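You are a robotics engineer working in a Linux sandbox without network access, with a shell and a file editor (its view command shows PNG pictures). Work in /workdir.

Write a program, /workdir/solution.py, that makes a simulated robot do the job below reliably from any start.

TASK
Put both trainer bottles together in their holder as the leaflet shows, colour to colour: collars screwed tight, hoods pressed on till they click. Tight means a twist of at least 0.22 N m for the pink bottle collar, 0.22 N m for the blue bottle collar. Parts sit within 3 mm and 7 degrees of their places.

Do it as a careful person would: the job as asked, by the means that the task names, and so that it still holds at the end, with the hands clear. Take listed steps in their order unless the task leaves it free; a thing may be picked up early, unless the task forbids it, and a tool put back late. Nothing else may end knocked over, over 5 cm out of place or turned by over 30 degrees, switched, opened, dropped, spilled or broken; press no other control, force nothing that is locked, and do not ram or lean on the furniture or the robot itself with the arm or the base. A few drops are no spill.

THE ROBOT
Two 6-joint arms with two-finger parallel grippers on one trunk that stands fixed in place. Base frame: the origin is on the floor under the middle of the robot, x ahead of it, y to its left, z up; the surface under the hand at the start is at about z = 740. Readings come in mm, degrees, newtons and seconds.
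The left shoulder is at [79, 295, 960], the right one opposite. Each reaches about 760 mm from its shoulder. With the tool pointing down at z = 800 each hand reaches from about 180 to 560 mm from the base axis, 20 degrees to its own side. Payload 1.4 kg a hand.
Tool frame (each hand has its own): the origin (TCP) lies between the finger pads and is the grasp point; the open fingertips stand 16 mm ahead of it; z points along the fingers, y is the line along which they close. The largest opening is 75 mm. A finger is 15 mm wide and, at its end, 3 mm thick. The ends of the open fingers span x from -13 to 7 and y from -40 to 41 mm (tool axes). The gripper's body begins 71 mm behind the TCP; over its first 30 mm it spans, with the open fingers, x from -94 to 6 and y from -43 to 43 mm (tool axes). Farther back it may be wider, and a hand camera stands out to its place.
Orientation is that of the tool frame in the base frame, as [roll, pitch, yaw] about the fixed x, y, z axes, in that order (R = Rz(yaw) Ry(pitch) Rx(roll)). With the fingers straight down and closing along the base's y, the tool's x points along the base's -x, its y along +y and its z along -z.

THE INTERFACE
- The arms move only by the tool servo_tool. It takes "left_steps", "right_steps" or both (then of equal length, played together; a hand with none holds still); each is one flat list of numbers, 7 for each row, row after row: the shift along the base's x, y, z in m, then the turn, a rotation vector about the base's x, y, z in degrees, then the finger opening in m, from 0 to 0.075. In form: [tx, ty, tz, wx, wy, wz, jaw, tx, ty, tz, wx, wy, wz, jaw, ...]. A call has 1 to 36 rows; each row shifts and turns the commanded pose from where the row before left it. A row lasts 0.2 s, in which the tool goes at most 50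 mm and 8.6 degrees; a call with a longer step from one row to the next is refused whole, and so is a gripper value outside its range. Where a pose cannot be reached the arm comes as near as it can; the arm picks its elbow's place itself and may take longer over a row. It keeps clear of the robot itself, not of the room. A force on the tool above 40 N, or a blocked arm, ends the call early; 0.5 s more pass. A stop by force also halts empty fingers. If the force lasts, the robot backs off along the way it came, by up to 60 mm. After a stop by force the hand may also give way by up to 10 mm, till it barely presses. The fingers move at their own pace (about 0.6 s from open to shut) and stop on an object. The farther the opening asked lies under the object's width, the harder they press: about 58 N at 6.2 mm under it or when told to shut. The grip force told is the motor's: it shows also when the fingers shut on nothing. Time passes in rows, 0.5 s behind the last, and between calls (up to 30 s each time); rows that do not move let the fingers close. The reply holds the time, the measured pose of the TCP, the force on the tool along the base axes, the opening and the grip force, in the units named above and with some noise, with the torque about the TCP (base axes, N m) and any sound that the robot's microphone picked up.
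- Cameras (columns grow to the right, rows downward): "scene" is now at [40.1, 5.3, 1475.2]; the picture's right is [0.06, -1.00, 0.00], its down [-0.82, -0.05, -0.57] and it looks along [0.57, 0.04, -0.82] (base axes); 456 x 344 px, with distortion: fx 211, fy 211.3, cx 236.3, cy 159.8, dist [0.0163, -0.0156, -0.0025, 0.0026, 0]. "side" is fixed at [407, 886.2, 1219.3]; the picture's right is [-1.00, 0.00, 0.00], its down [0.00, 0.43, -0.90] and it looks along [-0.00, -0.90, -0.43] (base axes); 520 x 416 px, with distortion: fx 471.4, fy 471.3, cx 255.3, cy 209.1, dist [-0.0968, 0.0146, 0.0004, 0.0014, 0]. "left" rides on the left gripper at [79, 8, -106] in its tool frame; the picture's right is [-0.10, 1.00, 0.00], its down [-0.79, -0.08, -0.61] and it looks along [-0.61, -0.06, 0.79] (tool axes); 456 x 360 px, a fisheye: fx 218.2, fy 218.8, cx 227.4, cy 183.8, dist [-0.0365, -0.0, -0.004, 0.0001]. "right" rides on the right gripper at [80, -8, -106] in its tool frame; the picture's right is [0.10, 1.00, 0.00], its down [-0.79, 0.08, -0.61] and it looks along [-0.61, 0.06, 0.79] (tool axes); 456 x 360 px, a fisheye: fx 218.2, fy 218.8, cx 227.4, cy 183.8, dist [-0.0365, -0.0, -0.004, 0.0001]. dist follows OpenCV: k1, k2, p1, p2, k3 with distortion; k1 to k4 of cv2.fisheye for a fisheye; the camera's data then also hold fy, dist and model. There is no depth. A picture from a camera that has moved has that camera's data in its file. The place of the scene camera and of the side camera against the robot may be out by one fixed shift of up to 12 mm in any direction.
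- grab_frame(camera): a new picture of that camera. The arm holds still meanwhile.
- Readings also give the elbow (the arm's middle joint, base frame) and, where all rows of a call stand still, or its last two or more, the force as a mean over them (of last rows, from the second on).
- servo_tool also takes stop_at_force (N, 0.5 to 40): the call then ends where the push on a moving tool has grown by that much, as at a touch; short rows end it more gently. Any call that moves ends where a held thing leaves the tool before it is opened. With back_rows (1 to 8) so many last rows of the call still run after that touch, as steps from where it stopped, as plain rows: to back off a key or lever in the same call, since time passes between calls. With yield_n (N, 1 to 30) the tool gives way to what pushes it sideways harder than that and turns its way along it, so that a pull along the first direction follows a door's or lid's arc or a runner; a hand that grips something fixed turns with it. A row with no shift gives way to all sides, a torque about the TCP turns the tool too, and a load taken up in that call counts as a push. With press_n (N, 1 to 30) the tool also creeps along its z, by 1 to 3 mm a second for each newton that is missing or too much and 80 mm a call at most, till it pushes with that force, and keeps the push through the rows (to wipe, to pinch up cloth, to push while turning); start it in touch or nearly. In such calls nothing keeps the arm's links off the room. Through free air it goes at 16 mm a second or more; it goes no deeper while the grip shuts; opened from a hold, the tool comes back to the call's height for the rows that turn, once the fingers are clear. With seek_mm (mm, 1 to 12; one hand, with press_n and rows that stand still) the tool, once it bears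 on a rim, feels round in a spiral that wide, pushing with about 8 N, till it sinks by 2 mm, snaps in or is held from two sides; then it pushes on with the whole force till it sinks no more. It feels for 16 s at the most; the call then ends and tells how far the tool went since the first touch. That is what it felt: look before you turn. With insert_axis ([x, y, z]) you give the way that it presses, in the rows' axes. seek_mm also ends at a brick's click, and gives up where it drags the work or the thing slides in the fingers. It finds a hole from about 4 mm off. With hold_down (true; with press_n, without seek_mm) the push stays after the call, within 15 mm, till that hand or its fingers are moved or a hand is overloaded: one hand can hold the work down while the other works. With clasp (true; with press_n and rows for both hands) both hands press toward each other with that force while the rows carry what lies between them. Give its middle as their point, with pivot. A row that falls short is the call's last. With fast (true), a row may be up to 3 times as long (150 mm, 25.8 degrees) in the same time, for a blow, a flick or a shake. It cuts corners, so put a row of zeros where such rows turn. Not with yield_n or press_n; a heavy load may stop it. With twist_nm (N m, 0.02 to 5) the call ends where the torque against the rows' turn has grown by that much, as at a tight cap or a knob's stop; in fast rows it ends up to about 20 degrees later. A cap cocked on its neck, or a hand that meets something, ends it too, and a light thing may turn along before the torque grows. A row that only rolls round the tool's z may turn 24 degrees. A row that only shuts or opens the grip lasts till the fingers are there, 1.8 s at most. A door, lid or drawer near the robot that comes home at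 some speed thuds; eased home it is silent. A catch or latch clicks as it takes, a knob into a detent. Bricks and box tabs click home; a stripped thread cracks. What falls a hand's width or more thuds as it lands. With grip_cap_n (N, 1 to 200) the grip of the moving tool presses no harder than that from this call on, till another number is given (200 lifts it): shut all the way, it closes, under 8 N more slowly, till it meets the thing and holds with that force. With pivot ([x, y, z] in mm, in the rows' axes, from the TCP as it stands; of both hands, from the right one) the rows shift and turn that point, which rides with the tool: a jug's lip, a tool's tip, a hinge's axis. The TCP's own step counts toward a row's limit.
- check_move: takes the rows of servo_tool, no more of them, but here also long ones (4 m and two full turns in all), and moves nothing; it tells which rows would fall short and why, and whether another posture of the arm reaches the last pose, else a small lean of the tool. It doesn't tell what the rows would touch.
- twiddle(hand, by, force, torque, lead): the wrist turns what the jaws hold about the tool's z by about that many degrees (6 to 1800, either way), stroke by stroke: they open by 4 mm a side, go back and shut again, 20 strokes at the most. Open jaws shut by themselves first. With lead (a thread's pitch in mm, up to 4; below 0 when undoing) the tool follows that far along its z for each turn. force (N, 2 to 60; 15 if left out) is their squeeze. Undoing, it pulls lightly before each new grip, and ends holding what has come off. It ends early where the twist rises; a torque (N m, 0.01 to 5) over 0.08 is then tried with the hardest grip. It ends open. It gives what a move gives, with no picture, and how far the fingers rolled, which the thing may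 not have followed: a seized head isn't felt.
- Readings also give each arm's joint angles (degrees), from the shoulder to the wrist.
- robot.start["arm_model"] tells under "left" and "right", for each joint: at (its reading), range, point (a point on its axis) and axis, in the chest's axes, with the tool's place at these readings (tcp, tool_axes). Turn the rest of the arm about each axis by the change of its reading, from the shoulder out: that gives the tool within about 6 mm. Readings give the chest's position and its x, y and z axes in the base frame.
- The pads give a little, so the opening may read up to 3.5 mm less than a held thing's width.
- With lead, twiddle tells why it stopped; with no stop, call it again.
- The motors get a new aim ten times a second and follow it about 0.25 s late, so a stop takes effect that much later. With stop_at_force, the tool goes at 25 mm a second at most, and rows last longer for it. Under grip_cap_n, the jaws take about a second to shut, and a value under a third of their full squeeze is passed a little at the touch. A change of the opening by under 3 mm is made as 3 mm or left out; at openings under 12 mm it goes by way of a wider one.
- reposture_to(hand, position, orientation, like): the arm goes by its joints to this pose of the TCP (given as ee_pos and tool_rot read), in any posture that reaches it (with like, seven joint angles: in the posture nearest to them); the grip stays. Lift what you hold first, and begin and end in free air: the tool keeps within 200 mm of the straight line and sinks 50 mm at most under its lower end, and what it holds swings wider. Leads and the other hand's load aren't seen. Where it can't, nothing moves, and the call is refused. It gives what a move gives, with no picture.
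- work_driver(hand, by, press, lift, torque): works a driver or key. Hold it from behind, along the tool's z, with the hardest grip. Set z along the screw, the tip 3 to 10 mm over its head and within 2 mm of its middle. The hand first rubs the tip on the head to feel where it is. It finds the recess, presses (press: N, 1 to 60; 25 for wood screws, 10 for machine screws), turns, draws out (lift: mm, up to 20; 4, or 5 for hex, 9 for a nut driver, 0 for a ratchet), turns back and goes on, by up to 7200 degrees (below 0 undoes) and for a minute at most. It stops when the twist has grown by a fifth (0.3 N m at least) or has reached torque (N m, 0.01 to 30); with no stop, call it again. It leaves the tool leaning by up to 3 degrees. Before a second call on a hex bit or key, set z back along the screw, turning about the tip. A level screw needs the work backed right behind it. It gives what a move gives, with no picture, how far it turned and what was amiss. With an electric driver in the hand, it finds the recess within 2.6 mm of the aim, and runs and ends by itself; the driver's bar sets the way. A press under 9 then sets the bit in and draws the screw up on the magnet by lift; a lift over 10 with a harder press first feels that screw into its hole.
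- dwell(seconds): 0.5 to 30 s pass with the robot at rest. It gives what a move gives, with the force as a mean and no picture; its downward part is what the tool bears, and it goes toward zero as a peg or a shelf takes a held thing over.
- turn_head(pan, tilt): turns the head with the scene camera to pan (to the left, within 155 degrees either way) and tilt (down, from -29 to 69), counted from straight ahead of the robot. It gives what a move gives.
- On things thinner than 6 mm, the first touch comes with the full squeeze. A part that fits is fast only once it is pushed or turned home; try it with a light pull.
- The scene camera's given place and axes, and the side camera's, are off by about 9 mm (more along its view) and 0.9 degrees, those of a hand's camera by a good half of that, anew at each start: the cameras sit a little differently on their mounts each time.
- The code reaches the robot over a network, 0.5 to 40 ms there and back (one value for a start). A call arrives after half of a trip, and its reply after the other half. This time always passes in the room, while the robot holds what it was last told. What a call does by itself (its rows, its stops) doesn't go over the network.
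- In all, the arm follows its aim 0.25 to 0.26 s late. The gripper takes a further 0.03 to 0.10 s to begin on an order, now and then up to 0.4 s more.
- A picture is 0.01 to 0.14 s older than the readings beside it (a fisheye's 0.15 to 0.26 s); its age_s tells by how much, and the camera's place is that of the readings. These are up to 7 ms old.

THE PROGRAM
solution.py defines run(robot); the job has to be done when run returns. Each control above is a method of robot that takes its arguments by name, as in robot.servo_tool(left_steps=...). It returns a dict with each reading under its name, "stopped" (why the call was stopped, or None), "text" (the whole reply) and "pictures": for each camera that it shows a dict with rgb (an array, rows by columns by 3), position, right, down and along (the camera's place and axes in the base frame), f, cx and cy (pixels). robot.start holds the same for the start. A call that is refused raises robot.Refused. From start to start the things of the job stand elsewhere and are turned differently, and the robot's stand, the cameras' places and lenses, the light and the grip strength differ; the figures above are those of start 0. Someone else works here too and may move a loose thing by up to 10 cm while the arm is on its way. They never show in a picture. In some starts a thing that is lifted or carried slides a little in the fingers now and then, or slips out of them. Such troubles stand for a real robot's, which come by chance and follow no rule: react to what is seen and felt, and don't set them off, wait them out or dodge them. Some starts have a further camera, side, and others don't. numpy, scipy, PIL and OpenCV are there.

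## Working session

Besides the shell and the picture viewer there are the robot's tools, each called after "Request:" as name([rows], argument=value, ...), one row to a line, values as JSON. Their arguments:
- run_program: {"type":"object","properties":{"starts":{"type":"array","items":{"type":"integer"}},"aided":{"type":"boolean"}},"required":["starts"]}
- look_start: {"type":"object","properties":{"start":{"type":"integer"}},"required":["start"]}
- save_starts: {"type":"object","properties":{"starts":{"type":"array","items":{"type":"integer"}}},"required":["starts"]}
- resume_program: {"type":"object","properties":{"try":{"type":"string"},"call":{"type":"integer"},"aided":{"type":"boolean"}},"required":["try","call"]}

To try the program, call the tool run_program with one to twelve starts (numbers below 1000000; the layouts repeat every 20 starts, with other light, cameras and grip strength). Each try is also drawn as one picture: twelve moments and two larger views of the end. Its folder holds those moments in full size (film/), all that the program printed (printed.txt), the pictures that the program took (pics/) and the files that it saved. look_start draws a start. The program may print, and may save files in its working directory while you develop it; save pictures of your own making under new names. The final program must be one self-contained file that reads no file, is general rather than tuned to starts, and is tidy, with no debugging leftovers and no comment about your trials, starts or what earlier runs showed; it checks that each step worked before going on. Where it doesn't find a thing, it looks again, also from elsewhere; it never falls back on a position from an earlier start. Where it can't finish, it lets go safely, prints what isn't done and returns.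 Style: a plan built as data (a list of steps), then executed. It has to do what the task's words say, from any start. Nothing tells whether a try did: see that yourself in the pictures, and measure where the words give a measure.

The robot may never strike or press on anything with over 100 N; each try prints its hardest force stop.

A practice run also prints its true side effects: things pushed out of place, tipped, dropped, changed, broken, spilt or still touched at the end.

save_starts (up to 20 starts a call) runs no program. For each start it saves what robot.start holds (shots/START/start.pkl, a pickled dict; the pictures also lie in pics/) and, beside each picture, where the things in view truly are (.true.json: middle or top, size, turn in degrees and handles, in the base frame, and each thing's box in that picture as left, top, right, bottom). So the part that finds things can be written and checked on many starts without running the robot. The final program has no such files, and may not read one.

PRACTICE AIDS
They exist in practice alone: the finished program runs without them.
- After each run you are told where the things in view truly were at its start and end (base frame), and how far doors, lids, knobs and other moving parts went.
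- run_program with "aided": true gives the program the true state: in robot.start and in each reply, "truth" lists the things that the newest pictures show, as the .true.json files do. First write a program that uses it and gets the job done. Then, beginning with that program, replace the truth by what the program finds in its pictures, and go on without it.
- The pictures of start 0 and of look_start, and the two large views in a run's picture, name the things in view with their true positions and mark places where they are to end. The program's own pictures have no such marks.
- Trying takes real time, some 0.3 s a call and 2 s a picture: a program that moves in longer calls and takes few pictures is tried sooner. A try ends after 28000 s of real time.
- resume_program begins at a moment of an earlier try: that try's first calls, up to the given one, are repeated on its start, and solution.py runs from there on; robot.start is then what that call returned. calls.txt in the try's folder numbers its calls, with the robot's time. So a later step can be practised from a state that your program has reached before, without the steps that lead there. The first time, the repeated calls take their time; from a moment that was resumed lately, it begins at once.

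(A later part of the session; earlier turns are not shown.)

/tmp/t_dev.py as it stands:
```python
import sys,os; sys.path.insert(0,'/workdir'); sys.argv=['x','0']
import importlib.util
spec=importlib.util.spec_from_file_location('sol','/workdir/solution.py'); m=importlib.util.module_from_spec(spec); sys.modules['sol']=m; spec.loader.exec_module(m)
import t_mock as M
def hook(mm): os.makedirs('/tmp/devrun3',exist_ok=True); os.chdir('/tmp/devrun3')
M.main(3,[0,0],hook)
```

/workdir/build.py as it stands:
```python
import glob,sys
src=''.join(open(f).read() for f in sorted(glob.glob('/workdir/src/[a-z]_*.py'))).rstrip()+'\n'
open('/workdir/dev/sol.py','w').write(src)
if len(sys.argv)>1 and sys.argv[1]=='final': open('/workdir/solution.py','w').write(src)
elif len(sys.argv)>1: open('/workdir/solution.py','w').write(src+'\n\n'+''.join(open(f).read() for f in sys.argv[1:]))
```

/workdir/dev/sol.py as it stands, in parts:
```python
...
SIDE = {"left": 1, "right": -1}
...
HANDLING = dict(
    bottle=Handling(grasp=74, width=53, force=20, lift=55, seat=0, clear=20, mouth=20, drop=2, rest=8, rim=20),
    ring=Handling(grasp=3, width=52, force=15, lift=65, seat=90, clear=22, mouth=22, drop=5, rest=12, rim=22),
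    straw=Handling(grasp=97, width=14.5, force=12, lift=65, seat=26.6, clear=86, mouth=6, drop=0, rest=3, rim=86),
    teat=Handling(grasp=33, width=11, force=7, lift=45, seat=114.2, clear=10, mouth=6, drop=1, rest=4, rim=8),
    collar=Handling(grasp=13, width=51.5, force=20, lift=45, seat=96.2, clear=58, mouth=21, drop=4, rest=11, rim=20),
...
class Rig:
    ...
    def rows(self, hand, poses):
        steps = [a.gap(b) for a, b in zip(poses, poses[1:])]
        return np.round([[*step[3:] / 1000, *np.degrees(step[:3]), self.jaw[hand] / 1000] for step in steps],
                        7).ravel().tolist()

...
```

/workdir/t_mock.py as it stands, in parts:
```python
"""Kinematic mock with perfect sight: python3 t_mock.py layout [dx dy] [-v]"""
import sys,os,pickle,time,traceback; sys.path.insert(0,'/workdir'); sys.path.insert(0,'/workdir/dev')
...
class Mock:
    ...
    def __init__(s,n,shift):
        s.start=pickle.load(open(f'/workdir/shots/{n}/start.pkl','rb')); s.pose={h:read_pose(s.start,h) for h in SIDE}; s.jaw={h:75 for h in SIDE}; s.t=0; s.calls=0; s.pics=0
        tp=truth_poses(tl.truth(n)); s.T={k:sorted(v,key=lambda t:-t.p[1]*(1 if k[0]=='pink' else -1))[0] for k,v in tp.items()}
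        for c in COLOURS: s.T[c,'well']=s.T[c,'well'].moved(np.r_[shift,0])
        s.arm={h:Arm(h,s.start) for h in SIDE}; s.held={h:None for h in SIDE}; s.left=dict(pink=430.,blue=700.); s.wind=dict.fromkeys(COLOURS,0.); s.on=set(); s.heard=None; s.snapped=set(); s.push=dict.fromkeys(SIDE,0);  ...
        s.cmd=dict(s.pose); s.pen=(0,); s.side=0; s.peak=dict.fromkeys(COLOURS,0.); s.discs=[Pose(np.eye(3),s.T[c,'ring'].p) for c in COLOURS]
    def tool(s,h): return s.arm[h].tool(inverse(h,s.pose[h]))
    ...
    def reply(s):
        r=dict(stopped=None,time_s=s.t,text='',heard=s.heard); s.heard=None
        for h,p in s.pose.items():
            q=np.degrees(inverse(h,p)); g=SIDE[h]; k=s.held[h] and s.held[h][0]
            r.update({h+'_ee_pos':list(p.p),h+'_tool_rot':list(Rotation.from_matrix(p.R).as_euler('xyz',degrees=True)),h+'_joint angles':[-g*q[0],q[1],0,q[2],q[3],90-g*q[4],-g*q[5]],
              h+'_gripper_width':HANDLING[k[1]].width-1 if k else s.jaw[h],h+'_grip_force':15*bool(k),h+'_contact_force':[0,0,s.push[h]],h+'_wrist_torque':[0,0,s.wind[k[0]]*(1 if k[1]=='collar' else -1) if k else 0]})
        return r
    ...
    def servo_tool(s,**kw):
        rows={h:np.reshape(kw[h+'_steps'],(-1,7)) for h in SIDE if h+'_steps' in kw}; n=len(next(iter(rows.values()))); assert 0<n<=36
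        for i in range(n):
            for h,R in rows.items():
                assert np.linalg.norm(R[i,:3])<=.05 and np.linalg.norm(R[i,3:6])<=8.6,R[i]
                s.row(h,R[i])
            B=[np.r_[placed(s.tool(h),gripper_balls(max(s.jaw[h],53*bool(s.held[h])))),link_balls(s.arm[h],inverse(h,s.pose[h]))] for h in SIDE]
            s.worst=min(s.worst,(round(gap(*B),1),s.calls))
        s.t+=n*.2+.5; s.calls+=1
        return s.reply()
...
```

```bash
cd /workdir; cat src/g_skills.py
```

```text
# ---------------------------------------------------------------- the job

IN_GRIP = np.r_[np.radians([1., 2., 1.5]), 1.3, .6, 1.3]
PITCH, TWIST, TWIST_GRIP, LIGHT_HOLD, FIRM_HOLD, WALL_GIVE = 3., .4, 36, 12, 30, .7
WRING_PUSHES = (15., 21., 27.)
TURN_PUSH, PUSH_STEP, MOST_PUSH, PUSH_GRIP = 9., 4., 33., 36
MISSES = [(0, 0, 0), (0, 0, 0), (1.2, 0, 0), (-.6, 1, 0), (-.6, -1, 0), (0, 0, 0)]


class Worker(Rig):
    """The steps of the job and the moves that they are made of."""

    def watch(self, hands, *parts):
        """The best support for one of the parts in the hands' pictures; full if they can't show any."""
        return max((seen[part] for seen in map(self.look, hands) for part in parts if part in seen), default=1.)

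    def offset(self, part):
        return part.pose.p - self.world.seat(part).p

    def squeezing(self, hand, width):
        return abs(self.arms[hand].jaw - width) < 5 and self.reading[hand + "_grip_force"] > 2

    def post(self, way, part):
        """Sets the other hand where its camera sees the seat and it is out of the way."""
        world, how, seat = self.world, HANDLING[part.kind], self.world.seat(part).p
        tools = [way.tool(seat + UP * rise) for rise in np.linspace(0, how.clear + 20, 6)]
        tools += [way.tool(seat + UP * rise, turned) for turned in range(way.stroke, 0, -20) for rise in (0, 40)]
        visits = [self.postures(way.hand, tool) for tool in tools] + [self.arms[way.hand].q]
        stack, hand = [world.parts[part.colour, "well"], *world.stack(part.colour)], OTHER[way.hand]
        post = plan_view(world, hand, seat + UP * how.rim, heading(way.tool(seat, way.stroke / 2)), visits, stack)
        self.withdraw(hand)
        self.jaw[hand] = OPEN
        self.travel(hand, rest_posture(hand) if post is None else post)

    def still_there(self, hand, part):
        """Tells whether the hand's camera shows a standing part (or its stack) at its place, or a little beside it."""
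        if part.fitted:
            return self.watch([hand], *self.world.stack(part.colour)) > SURE
        self.world.loosen([part], spread(1, 2, 2, 1))
        return (self.watch([hand], part) > SEEN
                or self.world.refit([self.shoot(hand)], part, [levelled(part.pose)], spread(1, 8, 6, 2), SEEN))

    def approach(self, hand, part, grip, way_in):
        """Brings the tool to a pose in a part's frame by sight, along the way in, or round the part if it is at it."""
        arm, stops = self.arms[hand], 0

        def goal(share):
            return (levelled(part.pose) @ grip).moved(share * way_in)

        start, end = (wrap(heading(tool) - bearing(hand, part.pose.p), 360) for tool in (arm.tool(), goal(0)))
        angles = np.radians(np.linspace(start - end, 0, int(abs(end - start) / 7.7) + 2))
        swing = [goal(0).turned(rz(angle), part.pose.p).moved(3 * UP) for angle in angles]
        if hand in self.way_out and arm.tool().apart(swing[0]) < 12:
            self.glide(hand, *swing, pace=ROW_SHIFT)
        else:
            self.travel(hand, self.postures(hand, goal(1)))
            if not self.still_there(hand, part):
                raise Stuck(f"the {part} is not where it was")
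            self.way_out[hand] = goal(1)
            self.glide(hand, goal(.5))
            if not self.still_there(hand, part):
                raise Stuck(f"the {part} is not where it was")
            stops += bool(self.glide(hand, goal(0), pace=10, stop_at_force=10))
        self.way_out[hand] = goal(1)
        self.look(hand)
        for _ in range(3):
            if stops < 2 and norm(arm.tool().p - goal(0).p) > 1.5:
                stops += bool(self.glide(hand, goal(0), stop_at_force=10))
        if norm(arm.tool().p - goal(0).p) > 6:
            raise Stuck(f"the {hand} hand does not get to the {part}")

    def shut(self, hand, part, force):
        """Shuts the fingers on a part, higher up if they meet something wider."""
        width = HANDLING[part.kind].width
        for _ in range(3):
            if part.kind in SOFT:
                self.fingers(hand, width + 5, 200)
                self.fingers(hand, width - 3)
            else:
                self.fingers(hand, 0, force)
            if self.squeezing(hand, width):
                return
            wider = self.arms[hand].jaw > width
            self.fingers(hand, opening(part))
            if not wider:
                break
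            self.glide(hand, self.arms[hand].tool().moved(2 * UP))
        raise Stuck(f"the fingers did not get the {part}")

    def grasp(self, hand, part, grip, rise, force):
        """Gets a part between the fingers; from then on it goes with the hand."""
        arm = self.arms[hand]
        self.jaw[hand] = opening(part)
        self.approach(hand, part, grip, rise * UP)
        self.shut(hand, part, force)
        place = arm.tool().inverse() @ part.pose
        place.p -= (place.apply(UP * HANDLING[part.kind].grasp)[1]) * np.array([0, 1, 0])
        self.world.put(part, place, IN_GRIP, arm)

    def release(self, part, pose, deviations):
        hand = part.arm.hand
        self.fingers(hand, opening(part))
        self.world.put(part, pose, deviations)
        self.way_out[hand] = self.arms[hand].tool().moved(UP * (part.shape.top - HANDLING[part.kind].grasp + 30))

    def holding(self, part):
        """Tells by the fingers and by sight whether a part is still in the hand, and how it sits there."""
        hand, how = part.arm.hand, HANDLING[part.kind]
        if not self.squeezing(hand, how.width):
            return False
        self.world.loosen([part], IN_GRIP)
        if self.watch([hand], part) > SURE:
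            return True
        tool = part.arm.tool()
        guesses = [part.pose.turned(expm(tool.R[:, 1] * np.radians(swing)), tool.apply(PINCH)).moved(-slid * UP)
                   for swing in (0, -12, 12, -25, 25) for slid in (0, 5, 10)]
        shots = [self.shoot(either) for either in SIDE]
        return (self.world.refit(shots, part, guesses, spread(5, 5, 4, 4), SURE)
                or self.world.refit(shots, part, guesses[:1], spread(3, 3, 2, 2), SEEN))

    def check_hold(self, part):
        if not self.holding(part):
            raise Stuck(f"the {part} has left the hand")

    def hand_pose(self, part, height):
        """The tool pose that holds the part upright at a height over its seat."""
        seat, pose = self.world.seat(part), part.pose
        yaw = pose.yaw + (wrap(seat.yaw - pose.yaw, np.pi) if part.kind == "ring" else 0)
        return Pose(rz(yaw), seat.p + UP * height) @ part.place.inverse()

    def bring(self, part, height):
        """Moves a held part to a height over its seat and looks at it from both hands."""
        hand = part.arm.hand
        self.glide(hand, self.hand_pose(part, height), pace=10)
        if self.watch([hand, OTHER[hand]], part) < SURE:
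            self.check_hold(part)

    def line_up(self, part, height, tolerance):
        for _ in range(3):
            self.bring(part, height)
            if norm(self.offset(part)[:2]) < tolerance and self.offset(part)[2] > height - 3 and part.pose.lean < 2:
                break

    def take(self, part):
        hand, tilt, grip = plan_take(self.world, part, self.tried[part])
        self.withdraw(hand)
        self.grasp(hand, part, grip, lift_of(self.world, part), HANDLING[part.kind].force)
        self.tried[part].append((hand, tilt))
        self.withdraw(hand)
        self.check_hold(part)

    def carry(self, part):
        """Takes a held part to above its seat and makes sure that the seat is there."""
        world, hand = self.world, part.arm.hand
        way = plan_put(world, hand, part, part.place.inverse())
        if way.merit == -np.inf:
            self.put_back(part)
            raise Stuck(f"no way to the seat of the {part} with this grip")
        self.post(way, part)
        world.unsettle()
        host = [world.parts[part.colour, "well"], *world.stack(part.colour)][-1]
        seen = [self.look(OTHER[hand])]
        self.travel(hand, self.postures(hand, way.tool(world.seat(part).p + UP * (HANDLING[part.kind].clear + 20))))
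        self.check_hold(part)
        seen.append(self.look(hand))
        if max((s[host] for s in seen if host in s), default=1) < SEEN:
            raise Stuck(f"the {host} is not where it was")
        return way

    def put_on(self, part):
        """Lines a held part up over its seat and lowers it; where it catches, it is lifted and aimed anew."""
        how, hand = HANDLING[part.kind], part.arm.hand
        self.way_out[hand] = self.hand_pose(part, how.clear + 20)
        if how.clear > how.mouth + 10:
            self.line_up(part, how.clear + 5, 3)
        self.bring(part, how.mouth + 12)
        for miss in MISSES:
            self.line_up(part, how.mouth + 4, 1.4)
            self.sink(hand, self.hand_pose(part, how.drop).moved(miss))
            self.world.loosen([part], IN_GRIP)
            self.world.unsettle()
            self.watch(SIDE, part)
            if self.offset(part)[2] < how.rest:
                return
        raise Stuck(f"the {part} does not go on")

    def put_back(self, part):
        """Sets a held part down where it was taken from, or else where it is."""
        arm, rise = part.arm, HANDLING[part.kind].lift + 10
        goal = self.taken_from[part] @ part.place.inverse()
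        try:
            self.travel(arm.hand, self.postures(arm.hand, goal.moved(UP * rise)))
        except Stuck:
            goal = arm.tool().moved(UP * (self.taken_from[part].p - part.pose.p))
        with suppress(Stuck):
            self.sink(arm.hand, goal)
        self.release(part, part.pose, spread(3, 3, 2, 2))

    def fit(self, part):
        """Step: puts a part on its seat; a collar is started on its thread and a hood is pressed till it clicks."""
        if not part.arm:
            self.taken_from[part] = levelled(part.pose)
            self.take(part)
        way = self.carry(part)
        self.heard = ""
        self.put_on(part)
        if part.kind == "hood":
            self.press(part)
        part.fitted, hand, seat = True, way.hand, self.world.seat(part).p
        if part.kind == "collar":
            return self.twist(part, way.stroke, TURN_PUSH)
        self.release(part, Pose(part.pose.R, np.r_[part.pose.p[:2], seat[2]]), spread(3, 3, 1.5, 2))
        self.withdraw(hand)
        support, offset = self.watch(SIDE, part), self.offset(part)
        if part.kind != "hood" and (support < SEEN or norm(offset[:2]) > 2.6 or offset[2] > 3.5 or part.pose.lean > 6):
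            part.fitted = False
            raise Stuck(f"the {part} does not sit right")

    def press(self, hood):
        """Pushes a held hood down till it clicks. The soft wrist would slide it aside, which each step makes up for."""
        hand = hood.arm.hand
        self.fingers(hand, 0, PUSH_GRIP)
        q = self.postures(hand, self.hand_pose(hood, self.offset(hood)[2]))
        unseen = self.give(hand) * torques(hand, q)
        step = forward(hand, q)[0].gap(forward(hand, q - PUSH_STEP * (COMPLIANCE * torques(hand, q) + unseen))[0])
        for _ in range(14):
            push = self.reading[hand + "_contact_force"][2]
            if "snap" in self.heard or push > MOST_PUSH or self.offset(hood)[2] < -6:
                break
            aside = read_pose(self.reading, hand).gap(forward(hand, q - push * unseen)[0]) * [1, 1, 1, 1, 1, 0]
            self.send({hand: between(self.aim[hand], self.aim[hand].nudged(step + .8 * aside), 2)}, rest=2)
        self.relax(hand)
        self.world.unsettle()
        if "snap" not in self.heard:
            raise Stuck(f"the {hood} has not clicked")

    def spiral(self, collar, degrees, pace):
        """The tool's poses for turning a held collar clockwise down its thread."""
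        height, axis = self.offset(collar)[2], self.world.seat(collar).p
        start, angles = self.hand_pose(collar, height), np.linspace(0, degrees, int(degrees / pace) + 2)
        return [start.turned(rz(-np.radians(a)), axis).moved(-UP * np.clip(height, 0, PITCH * a / 360)) for a in angles]

    def let_collar_go(self, collar):
        pose = upright(self.world.seat(collar).p + UP * max(self.offset(collar)[2], 0))
        self.relax(collar.arm.hand)
        self.release(collar, pose, spread(.5, 1, .5, 1.2))
        self.world.unsettle(2)

    def twist(self, collar, degrees, push):
        """Turns a held collar and lets it go; the push keeps the bottle from turning while the thread runs freely."""
        path = self.spiral(collar, degrees, 7.7)
        stretches = [path[:2]] + [path[k:k + 7] for k in range(2, len(path), 7)]
        for stopped in self.bear(collar.arm.hand, stretches, push, twist_nm=.3):
            if stopped:
                break
        self.let_collar_go(collar)

    def grasp_collar(self, collar, way, turned=0.):
        grip = levelled(collar.pose).inverse() @ way.tool(collar.pose.p, turned)
        self.grasp(way.hand, collar, grip, 45, TWIST_GRIP)

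    def handles(self, colour, hand):
        """The direction of a ring's handles in degrees, by sight; if they hardly show, a hand looks from elsewhere."""
        world, ring = self.world, self.world.parts[colour, "ring"]
        for attempt, least in enumerate((SURE, SURE, SEEN)):
            if attempt:
                seat, stack = world.seat(ring).p, [world.parts[colour, "well"], *world.stack(colour)]
                sight = np.degrees(azimuth(seat - self.arms[hand].camera().p))
                post = plan_view(world, hand, seat - 20 * UP, sight, None, stack)
                self.travel(hand, rest_posture(hand) if post is None else post)
            shots = [self.shoot(either) for either in SIDE]
            for shot in shots:
                world.observe(shot, [part for part in world.known() if part is not ring])
            guesses = [upright(world.seat(ring).p, degrees) for degrees in range(0, 180, 6)]
            if world.refit(shots, ring, guesses, spread(1, 6, 1.5, 1.5), least):
                for shot in shots:
                    world.observe(shot, [ring])
                return np.degrees(ring.pose.yaw)
        raise Stuck(f"the handles of the {ring} don't show")

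    def screw_down(self, collar):
        """Step: screws a collar down till the bottle turns along with it."""
        way = plan_strokes(self.world, collar)
        self.post(way, collar)
        before = self.handles(collar.colour, way.hand)
        for _ in range(int(1400 / way.stroke)):
            self.grasp_collar(collar, way)
            self.twist(collar, way.stroke, TURN_PUSH)
            after = self.handles(collar.colour, way.hand)
            if (before - after + 15) % 180 - 15 > .7 * way.stroke and self.offset(collar)[2] < 2:
                return
            before = after
        if self.offset(collar)[2] > 2:
            raise Stuck(f"the {collar} does not go down its thread")

    def turn_bottle(self, collar, direction, tolerance):
        """Turns a bottle by its collar, always the tightening way, till the handles point in a direction (degrees)."""
        way = plan_strokes(self.world, collar)
        for stroke in range(12):
            error = (self.handles(collar.colour, way.hand) - direction + tolerance) % 180 - tolerance
            if error < tolerance:
                return
            if not stroke:
                self.post(way, collar)
            turn = min(error, way.stroke)
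            self.grasp_collar(collar, way, (way.stroke - turn) / 2)
            self.twist(collar, turn, 2)
        raise Stuck(f"the {collar.colour} bottle does not turn as it should")

    def torque(self, hand, axis):
        """The twist on a hand about an upright line, N m."""
        lever = (self.arms[hand].tool().p - axis) / 1000
        return self.reading[hand + "_wrist_torque"][2] + np.cross(lever, self.reading[hand + "_contact_force"])[2]

    def tighten(self, collar):
        """Step: one hand holds the bottle while the other one tightens its collar."""
        world, bottle = self.world, self.world.parts[collar.colour, "bottle"]
        hold, way = plan_tightening(world, collar)
        self.turn_bottle(collar, hold.spin, 10)
        for hand in SIDE:
            self.withdraw(hand)
            self.jaw[hand] = opening(collar)
        self.travel(way.hand, self.postures(way.hand, way.tool(collar.pose.p + 45 * UP)))
        tool = hold.tool(bottle.pose.p)
        self.approach(hold.hand, bottle, levelled(bottle.pose).inverse() @ tool, -SIDE_APPROACH * tool.R[:, 2])
        for push in WRING_PUSHES:
            for _ in range(12):
                self.grasp_collar(collar, way)
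                resists, binds = self.wring(collar, way, push)
                self.fingers(hold.hand, opening(bottle))
                self.let_collar_go(collar)
                if binds:
                    break
                if resists:
                    self.withdraw(way.hand)
                    return self.withdraw(hold.hand)
        raise Stuck(f"the {collar} does not get tight")

    def wring(self, collar, way, push):
        """Bears down on a held collar, takes the bottle with the other hand and turns, in finer steps as it resists.

        Tells whether both hands feel the full twist, and whether the thread may be binding short of its seat:
        it runs freely only while the push lets the bottle's wall give under the fingers.
        """
        holder, axis, path = OTHER[way.hand], self.world.seat(collar).p, self.spiral(collar, way.stroke, 1.)

        def twist():
            return min(self.torque(way.hand, axis), -self.torque(holder, axis))

        def binds():
            return self.arms[holder].jaw > width - WALL_GIVE

        def stretches(k=0):
            yield from (path[:1], path[:1])
            while k < len(path) - 1 and twist() < TWIST and not binds():
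                k = min(k + (1 if twist() > TWIST / 3 else 3), len(path) - 1)
                yield [path[k]]

        steps = self.bear(way.hand, stretches(), push, rest=3)
        list(itertools.islice(steps, 2))
        self.shut(holder, self.world.parts[collar.colour, "bottle"], LIGHT_HOLD)
        width = self.arms[holder].jaw
        self.fingers(holder, 0, FIRM_HOLD)
        self.world.unsettle()
        list(steps)
        return twist() >= TWIST, binds()

    def align(self, ring):
        """Step: turns a bottle till its handles lie along the holder."""
        collar = self.world.parts[ring.colour, "collar"]
        self.turn_bottle(collar, np.degrees(self.world.seat(ring).yaw), 2.5)

    def check(self, hood):
        """Step: makes sure that a finished bottle still wears its hood and has its handles along the holder."""
        collar = self.world.parts[hood.colour, "collar"]
        self.post(plan_strokes(self.world, collar), collar)
        self.world.unsettle()
        if self.watch(SIDE, hood) < SEEN:
            raise Stuck(f"the {hood} is not on its bottle")
        self.turn_bottle(collar, np.degrees(self.world.seat(hood).yaw), 4)

    def recover(self):
        """After a mishap: keeps what is safely in a hand, lets go of the rest, and looks where things are."""
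        for part in self.world.known():
            if part.arm and part.fitted:
                self.let_collar_go(part)
            elif part.arm and not self.squeezing(part.arm.hand, HANDLING[part.kind].width):
                self.fingers(part.arm.hand, OPEN)
                part.place = part.arm = None
        for hand, arm in self.arms.items():
            if not load_balls(self.world, arm) and self.jaw[hand] == 0 and arm.jaw > 5:
                self.fingers(hand, min(OPEN, arm.jaw + 15))
        for hand in SIDE:
            self.withdraw(hand)
        self.search()

    def finish(self):
        """Sets down whatever is still in a hand and takes both hands clear."""
        for part in self.world.known():
            if part.arm:
                self.put_back(part)
        for hand in SIDE:
            self.withdraw(hand)
        for hand in SIDE:
            self.travel(hand, rest_posture(hand))


PLAN = ([("fit", colour, kind) for kind in ("bottle", "ring", "straw", "teat") for colour in COLOURS]
        + [(action, colour, kind) for colour in COLOURS
           for action, kind in (("fit", "collar"), ("screw_down", "collar"), ("tighten", "collar"), ("align", "ring"))]
        + [(action, colour, "hood") for action in ("fit", "check") for colour in COLOURS])
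TRIES = 5


def execute(worker, plan, done):
    """Works through the plan. A step that fails is tried again, and so is one whose part has come off."""
    parts, failures = worker.world.parts, dict.fromkeys(plan, 0)
    while len(done) < len(plan) and max(failures.values()) < TRIES:
        step = action, colour, kind = next(step for step in plan if step not in done)
        try:
            if failures[step]:
                worker.recover()
                done -= {other for other in done if not parts[other[1:]].fitted}
                if step != next(other for other in plan if other not in done):
                    continue
            for part in (parts[colour, kind], parts["pink", "well"], parts["blue", "well"]):
                if part.place is None:
                    raise Stuck(f"the {part} has not been found")
            getattr(worker, action)(parts[colour, kind])
            done.add(step)
        except Exception as trouble:
            failures[step] += 1
            print(f"{action} {colour} {kind}: {trouble}")


def run(robot):
    worker, done = Worker(robot), set()
    for phase in (worker.survey, lambda: execute(worker, PLAN, done), worker.finish):
        try:
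            phase()
        except Exception as trouble:
            print(f"Held up: {trouble}")
    left = [" ".join(step).replace("_", " ") for step in PLAN if step not in done]
    print("Not done: " + ", ".join(left) if left else "Both bottles are put together.")
```

```bash
cd /workdir; cat src/f_rig.py
```

```text
# ---------------------------------------------------------------- moving and looking

SURVEY = [(330, 330, 960, 0, 5), (300, 430, 955, -35, 25), (440, 400, 950, -75, 5),
          (420, 230, 955, -45, 35), (400, 135, 950, -10, 15), (330, 190, 960, 45, 20)]
SEARCH_SHIFTS = [(10., 0., 10.), (70., 20., 15.), (-30., 50., 10.)]
ROW_SHIFT, ROW_TURN, ROW_ELBOW, CALL_ROWS = 45., np.radians(8.), np.radians(4.), 36
MOST_LAG = np.repeat([np.radians(2.5), 5.], 3)
COMPLIANCE = 1 / np.array([600., 600., 350., 22., 22., 22.])


def between(a, b, count):
    """So many poses in even steps from a to b, without a."""
    gap = a.gap(b)
    return [a.nudged(gap * (k + 1) / count) for k in range(count)]


def torques(hand, q):
    """N m on the joints for each newton that pushes the fingers upward."""
    tool, points, axes = forward(hand, q)
    return np.cross(axes, tool.apply(PINCH) - points)[:, 2] / 1000


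class Rig:
    """The robot with what it knows: sends rows to the arms and feeds their pictures to the world."""

    def __init__(self, robot):
        self.robot, self.world = robot, World(robot.start)
        self.arms = self.world.arms
        self.aim = {hand: read_pose(robot.start, hand) for hand in SIDE}
        self.jaw = dict.fromkeys(SIDE, OPEN)
        self.reading, self.way_out, self.taken_from, self.heard = {}, {}, {}, ""
        self.tried = {part: [] for part in self.world.parts.values()}
        self.shifts = itertools.cycle(np.array(SEARCH_SHIFTS))
        self.note(robot.start)

    def note(self, reply):
        self.reading = {**self.reading, **reply}
        self.heard += str(reply.get("heard") or "")
        for hand, arm in self.arms.items():
            arm.q, arm.jaw = read_joints(self.reading, hand), self.reading[hand + "_gripper_width"]
            exact = inverse(hand, read_pose(self.reading, hand))
            if exact is not None and abs(exact - arm.q).max() < .003:
                arm.q = exact

    def send(self, paths, rest=1, **options):
        """Plays each hand's poses (as the motors read them), then rests some rows; tells why it stopped, if it did."""
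        lines = {hand: [self.aim[hand]] for hand in paths}
        for hand, line in lines.items():
            for pose in paths[hand]:
                gap = line[-1].gap(pose)
                line += between(line[-1], pose, int(max(norm(gap[3:]) / ROW_SHIFT, norm(gap[:3]) / ROW_TURN)) + 1)
        count = max(len(line) for line in lines.values()) - 1 + rest
        for first in range(0, count, CALL_ROWS):
            last = min(count, first + CALL_ROWS)
            stretches = {hand: (line + line[-1:] * count)[first:last + 1] for hand, line in lines.items()}
            reply = self.robot.servo_tool(**{hand + "_steps": self.rows(hand, stretches[hand]) for hand in paths},
                                          **options)
            self.note(reply)
            for hand, stretch in stretches.items():
                self.aim[hand] = self.reached(hand, stretch) if reply["stopped"] else stretch[-1]
            if reply["stopped"]:
                return reply["stopped"]
            if "out of reach" in reply["text"] and [hand for hand in paths if self.astray(hand)]:
                return "out of reach"
        return None

    def rows(self, hand, poses):
        steps = [a.gap(b) for a, b in zip(poses, poses[1:])]
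        return np.round([[*step[3:] / 1000, *np.degrees(step[:3]), self.jaw[hand] / 1000] for step in steps],
                        7).ravel().tolist()

    def reached(self, hand, poses):
        """A stop leaves the command on the rows' line, as far along as the tool got."""
        here = read_pose(self.reading, hand)
        return min(poses[:1] + [p for a, b in zip(poses, poses[1:]) for p in between(a, b, 8)], key=here.apart)

    def astray(self, hand):
        """Tells whether a free hand is farther from its aim than it can lag; if so, the aim is taken from the hand."""
        here = read_pose(self.reading, hand)
        lost = here.apart(self.aim[hand]) > 13
        if lost:
            self.aim[hand] = here
        return lost

    def sweep(self, hand, way):
        """Poses for the rows along a way of postures, gentle at both ends."""
        fine = np.concatenate([np.linspace(a, b, 16, endpoint=False) for a, b in zip(way, way[1:])] + [way[-1:]])
        poses = [forward(hand, q)[0] for q in fine]
        gaps = np.array([a.gap(b) for a, b in zip(poses, poses[1:])])
        effort = np.max([norm(gaps[:, 3:]) / 40, norm(gaps[:, :3]) / np.radians(7.3),
                         abs(np.diff(fine, axis=0)).max(1) / np.radians(7)], 0)
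        along = np.r_[0, np.cumsum(effort + 1e-9)]
        shares = np.r_[.45, np.ones(int(along[-1])), .6, .25].cumsum()
        marks = shares / shares[-1] * along[-1]
        return [forward(hand, np.array([np.interp(m, along, joint) for joint in fine.T]))[0] for m in marks]

    def postures(self, hand, pose):
        q = self.arms[hand].joints_for(pose)
        if joint_room(q) < -4:
            raise Stuck(f"out of the {hand} arm's reach")
        return q

    def withdraw(self, hand):
        """Takes a hand that is close to its work back the way it came."""
        if hand in self.way_out:
            self.glide(hand, self.way_out.pop(hand), pace=15)

    def travel(self, hand, goal):
        """Takes the arm to a posture by a free way, if need be after clearing the other arm away."""
        self.withdraw(hand)
        jaw, other = max(self.arms[hand].jaw, self.jaw[hand]), OTHER[hand]
        try:
            space = Space(self.world, hand, jaw)
            if space.clearance(goal) < min(5, Space(self.world, hand, jaw, others=[]).clearance(goal)):
                raise Stuck("the other arm is in the way")
            way = space.route(goal)
        except Stuck:
            self.withdraw(other)
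            self.follow(other, Space(self.world, other, OPEN).route(rest_posture(other)))
            way = Space(self.world, hand, jaw).route(goal)
        if norm(goal - way[0]) > .02:
            self.follow(hand, way)

    def follow(self, hand, way):
        stopped = self.send({hand: self.sweep(hand, way)})
        self.astray(hand)
        if stopped or norm(read_pose(self.reading, hand).p - forward(hand, way[-1])[0].p) > 25:
            raise Stuck(f"the {hand} arm did not get through: {stopped}")

    def lag(self, hand):
        """By how much the command has to lie beyond the tool, as far as that will last."""
        return .85 * np.clip(read_pose(self.reading, hand).gap(self.aim[hand]), -MOST_LAG, MOST_LAG)

    def glide(self, hand, *goals, pace=20., **options):
        """Moves the tool straight through true poses, pace mm a row, allowing for the arm's present lag."""
        line, lag, q = [self.aim[hand]], self.lag(hand), self.arms[hand].q
        for goal in goals:
            q, last = self.postures(hand, goal), q
            target = forward(hand, q)[0].nudged(lag)
            rows = max(norm(target.p - line[-1].p) / pace, abs(q[2] - last[2]) / ROW_ELBOW)
            line += between(line[-1], target, int(rows) + 1)
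        return self.send({hand: line[1:]}, **options)

    def sink(self, hand, goal):
        """Lowers the tool to a pose in short stages, till it is there or has twice been held up."""
        arm, stalls = self.arms[hand], 0
        while stalls < 2 and (above := arm.tool().p[2] - goal.p[2]) > 1.5:
            stage = [goal.moved(UP * height) for height in (above, max(above - 9, 0))]
            self.glide(hand, *stage, pace=3, stop_at_force=6)
            stalls += arm.tool().p[2] - goal.p[2] > above - 2.5

    def give(self, hand):
        """How far the joints give to a torque without their readings showing it."""
        return np.r_[0, self.arms[hand].x[Arm.SAG], 0]

    def bear(self, hand, stretches, push, **options):
        """Moves a hand that grips its work through stretches of true poses, one a row, pushing down with so many N.

        After each stretch it corrects the push by what it feels, and yields why it was stopped, if it was.
        """
        lag, more = self.lag(hand), 0.
        for stretch in stretches:
            sag = (push + more) * COMPLIANCE + push * self.give(hand)
            postures = [self.postures(hand, pose) for pose in stretch]
            rows = [forward(hand, q - sag * torques(hand, q))[0].nudged(lag) for q in postures]
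            yield self.send({hand: rows}, **options)
            more = np.clip(more + .6 * (push - self.reading[hand + "_contact_force"][2]), -5, 8)

    def relax(self, hand):
        """Takes the strain out of an arm, so that it doesn't spring when the fingers open."""
        self.send({hand: between(self.aim[hand], read_pose(self.reading, hand), 2)})

    def fingers(self, hand, jaw, force=None):
        self.jaw[hand] = jaw
        if self.send({hand: []}, rest=3, **({"grip_cap_n": force} if force else {})):
            self.send({hand: []}, rest=3)

    def shoot(self, hand):
        arm = self.arms[hand]
        return Shot(arm, self.robot.grab_frame(camera=hand)["pictures"][hand]["rgb"], arm.q, arm.jaw)

    def look(self, hand):
        return self.world.observe(self.shoot(hand))

    def tour(self, shift):
        """Pictures of the table from several sides, each hand over its own half."""
        shots = []
        for x, y, z, yaw, tilt in SURVEY:
            goals = {}
            for hand, side in SIDE.items():
                place = (np.array([x, y, z + 100 * bool(load_balls(self.world, self.arms[hand]))]) + shift) * [1, side, 1]
                goal = inverse(hand, Pose(pointing(side * yaw, tilt), place))
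                goals[hand] = goal if joint_room(goal) > 0 else self.arms[hand].q
            for hand in goals if self.world.known() and not shots else ():
                self.travel(hand, goals[hand])
            self.send({hand: self.sweep(hand, [self.arms[hand].q, goal]) for hand, goal in goals.items()})
            shots += [self.shoot(hand) for hand in SIDE]
        return shots

    def survey(self):
        """Looks the table over, calibrates the arms and finds the parts."""
        world, shots = self.world, self.tour(np.zeros(3))
        world.calibrate(shots)
        world.find(shots, list(world.parts.values()), standing, 8)
        for shot in shots:
            world.observe(shot)
        for kind in ("straw", "teat"):
            world.sort_by_colour(kind)
        world.note_fixtures()

    def search(self):
        """Looks the table over again, each time from other places."""
        self.world.recheck(self.tour(next(self.shifts)))
```

```bash
cd /workdir; python3 - <<'E'
import re
s=open('t_mock.py').read()
s=s.replace("h+'_gripper_width':HANDLING[k[1]].width-1 if k else s.jaw[h]","h+'_gripper_width':HANDLING[k[1]].width-1-(.08*(s.cap[h]-12) if k[1]=='bottle' else 0) if k else s.jaw[h]")
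s=s.replace("s.cmd=dict(s.pose); s.pen=(0,)","s.cap=dict.fromkeys(SIDE,12); s.cmd=dict(s.pose); s.pen=(0,)")
s=s.replace("        for i in range(n):\n            for h,R in rows.items():","        for h in rows: s.cap[h]=min(60,kw.get('grip_cap_n',s.cap[h]))\n        for i in range(n):\n            for h,R in rows.items():")
open('t_mock.py','w').write(s)
E
python3 build.py; time python3 t_mock.py 3; python3 build.py dev/hooks.py dev/x12.py; time python3 /tmp/t_dev.py; tail -30 /tmp/devrun3/out.txt | cut -c1-250
```

```text
== layout 3 [0, 0] [array([358.,  92.]), array([470.,  27.])]
Both bottles are put together.
   t 730 calls 645 pics 278 cpu 28 on 12 snap 2 {'pink': np.float64(0.41), 'blue': np.float64(0.41)} ring err [np.float64(-0.0), np.float64(0.0)] gap (np.float64(15.7), 151) pen (0,) side 5.3
== layout 3 [0, 0] [array([358.,  92.]), array([470.,  27.])]
left 0 t 464.80000000000246 calls 404
   t 465 calls 404 pics 140 cpu 19 on 6 snap 0 {'pink': 0.0, 'blue': np.float64(0.41)} ring err [np.float64(-58.0), np.float64(-70.2)] gap (np.float64(15.5), 147) pen (0,) side 5.8
   TEXT 387 ['']
  look 388 r pwe10 pbo10 pri10 pst10 pte10 pco10 pho10 bwe10 bbo10 bri10 bst10 bte10 bco10 bho10 
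   TEXT 389 ['']
   TEXT 390 ['']
   fingers right 0 36 n390 z 865.3 lag [ 0. -0.  0.] [-0. -0. -0.] F [0, 0, np.float64(1.643587204041313e-14)] T [0, 0, 0] w 50.5 g 15
   TEXT 391 ['']
   TEXT 392 ['']
   TEXT 393 ['']
   fingers left 0 12 n393 z 809.6 lag [-0.  0. -0.] [ 0. -0. -0.] F [0, 0, 0] T [0, 0, 0] w 52.0 g 15
   TEXT 394 ['']
   fingers left 0 20 n394 z 809.6 lag [-0.  0. -0.] [ 0. -0. -0.] F [0, 0, 0] T [0, 0, 0] w 51.36 g 15
   TEXT 395 ['']
   fingers left 0 30 n395 z 809.6 lag [-0.  0. -0.] [ 0. -0. -0.] F [0, 0, 0] T [0, 0, 0] w 50.56 g 15
   TEXT 396 ['']
   fingers left 0 40 n396 z 809.6 lag [-0.  0. -0.] [ 0. -0. -0.] F [0, 0, 0] T [0, 0, 0] w 49.76 g 15
   TEXT 397 ['']
   fingers left 0 60 n397 z 809.6 lag [-0.  0. -0.] [ 0. -0. -0.] F [0, 0, 0] T [0, 0, 0] w 48.16 g 15
  wring margin 24 [(391, np.float64(70.0), 0, np.float64(45.71513246410062), 0.0, -0.0, None), (392, np.float64(70.0), 0, np.float64(37.183888428300236), 0.0, -0.0, None), (393, 52.0, 15, np.float64(37.183888428300236), 0.0, -0.0, None), (394, 51.36,
   TEXT 398 ['']
   fingers left 70 None n398 z 809.6 lag [-0.  0. -0.] [ 0. -0. -0.] F [0, 0, 0] T [0, 0, 0] w 70.0 g 0
   twisted n398 z 867.7 lag [-16.5 -23.  -34.7] [-7.9  4.3 -1.8] F [0, 0, np.float64(37.183888428300236)] T [0, 0, 0] w 50.5 g 15
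   TEXT 399 ['']
   TEXT 400 ['']
   fingers right 68.5 None n400 z 867.7 lag [ 0. -0.  0.] [-0. -0. -0.] F [0, 0, 0] T [0, 0, 0] w 68.5 g 0
   TEXT 401 ['']
   TEXT 402 ['']
     T 
#### state tighten_blue_collar call 402 t=456.4000000000025
   TEXT 403 ['']
   TEXT 404 ['']
real	0m28.179s
user	0m28.150s
sys	0m0.124s

real	0m19.174s
user	0m19.058s
sys	0m0.079s
```

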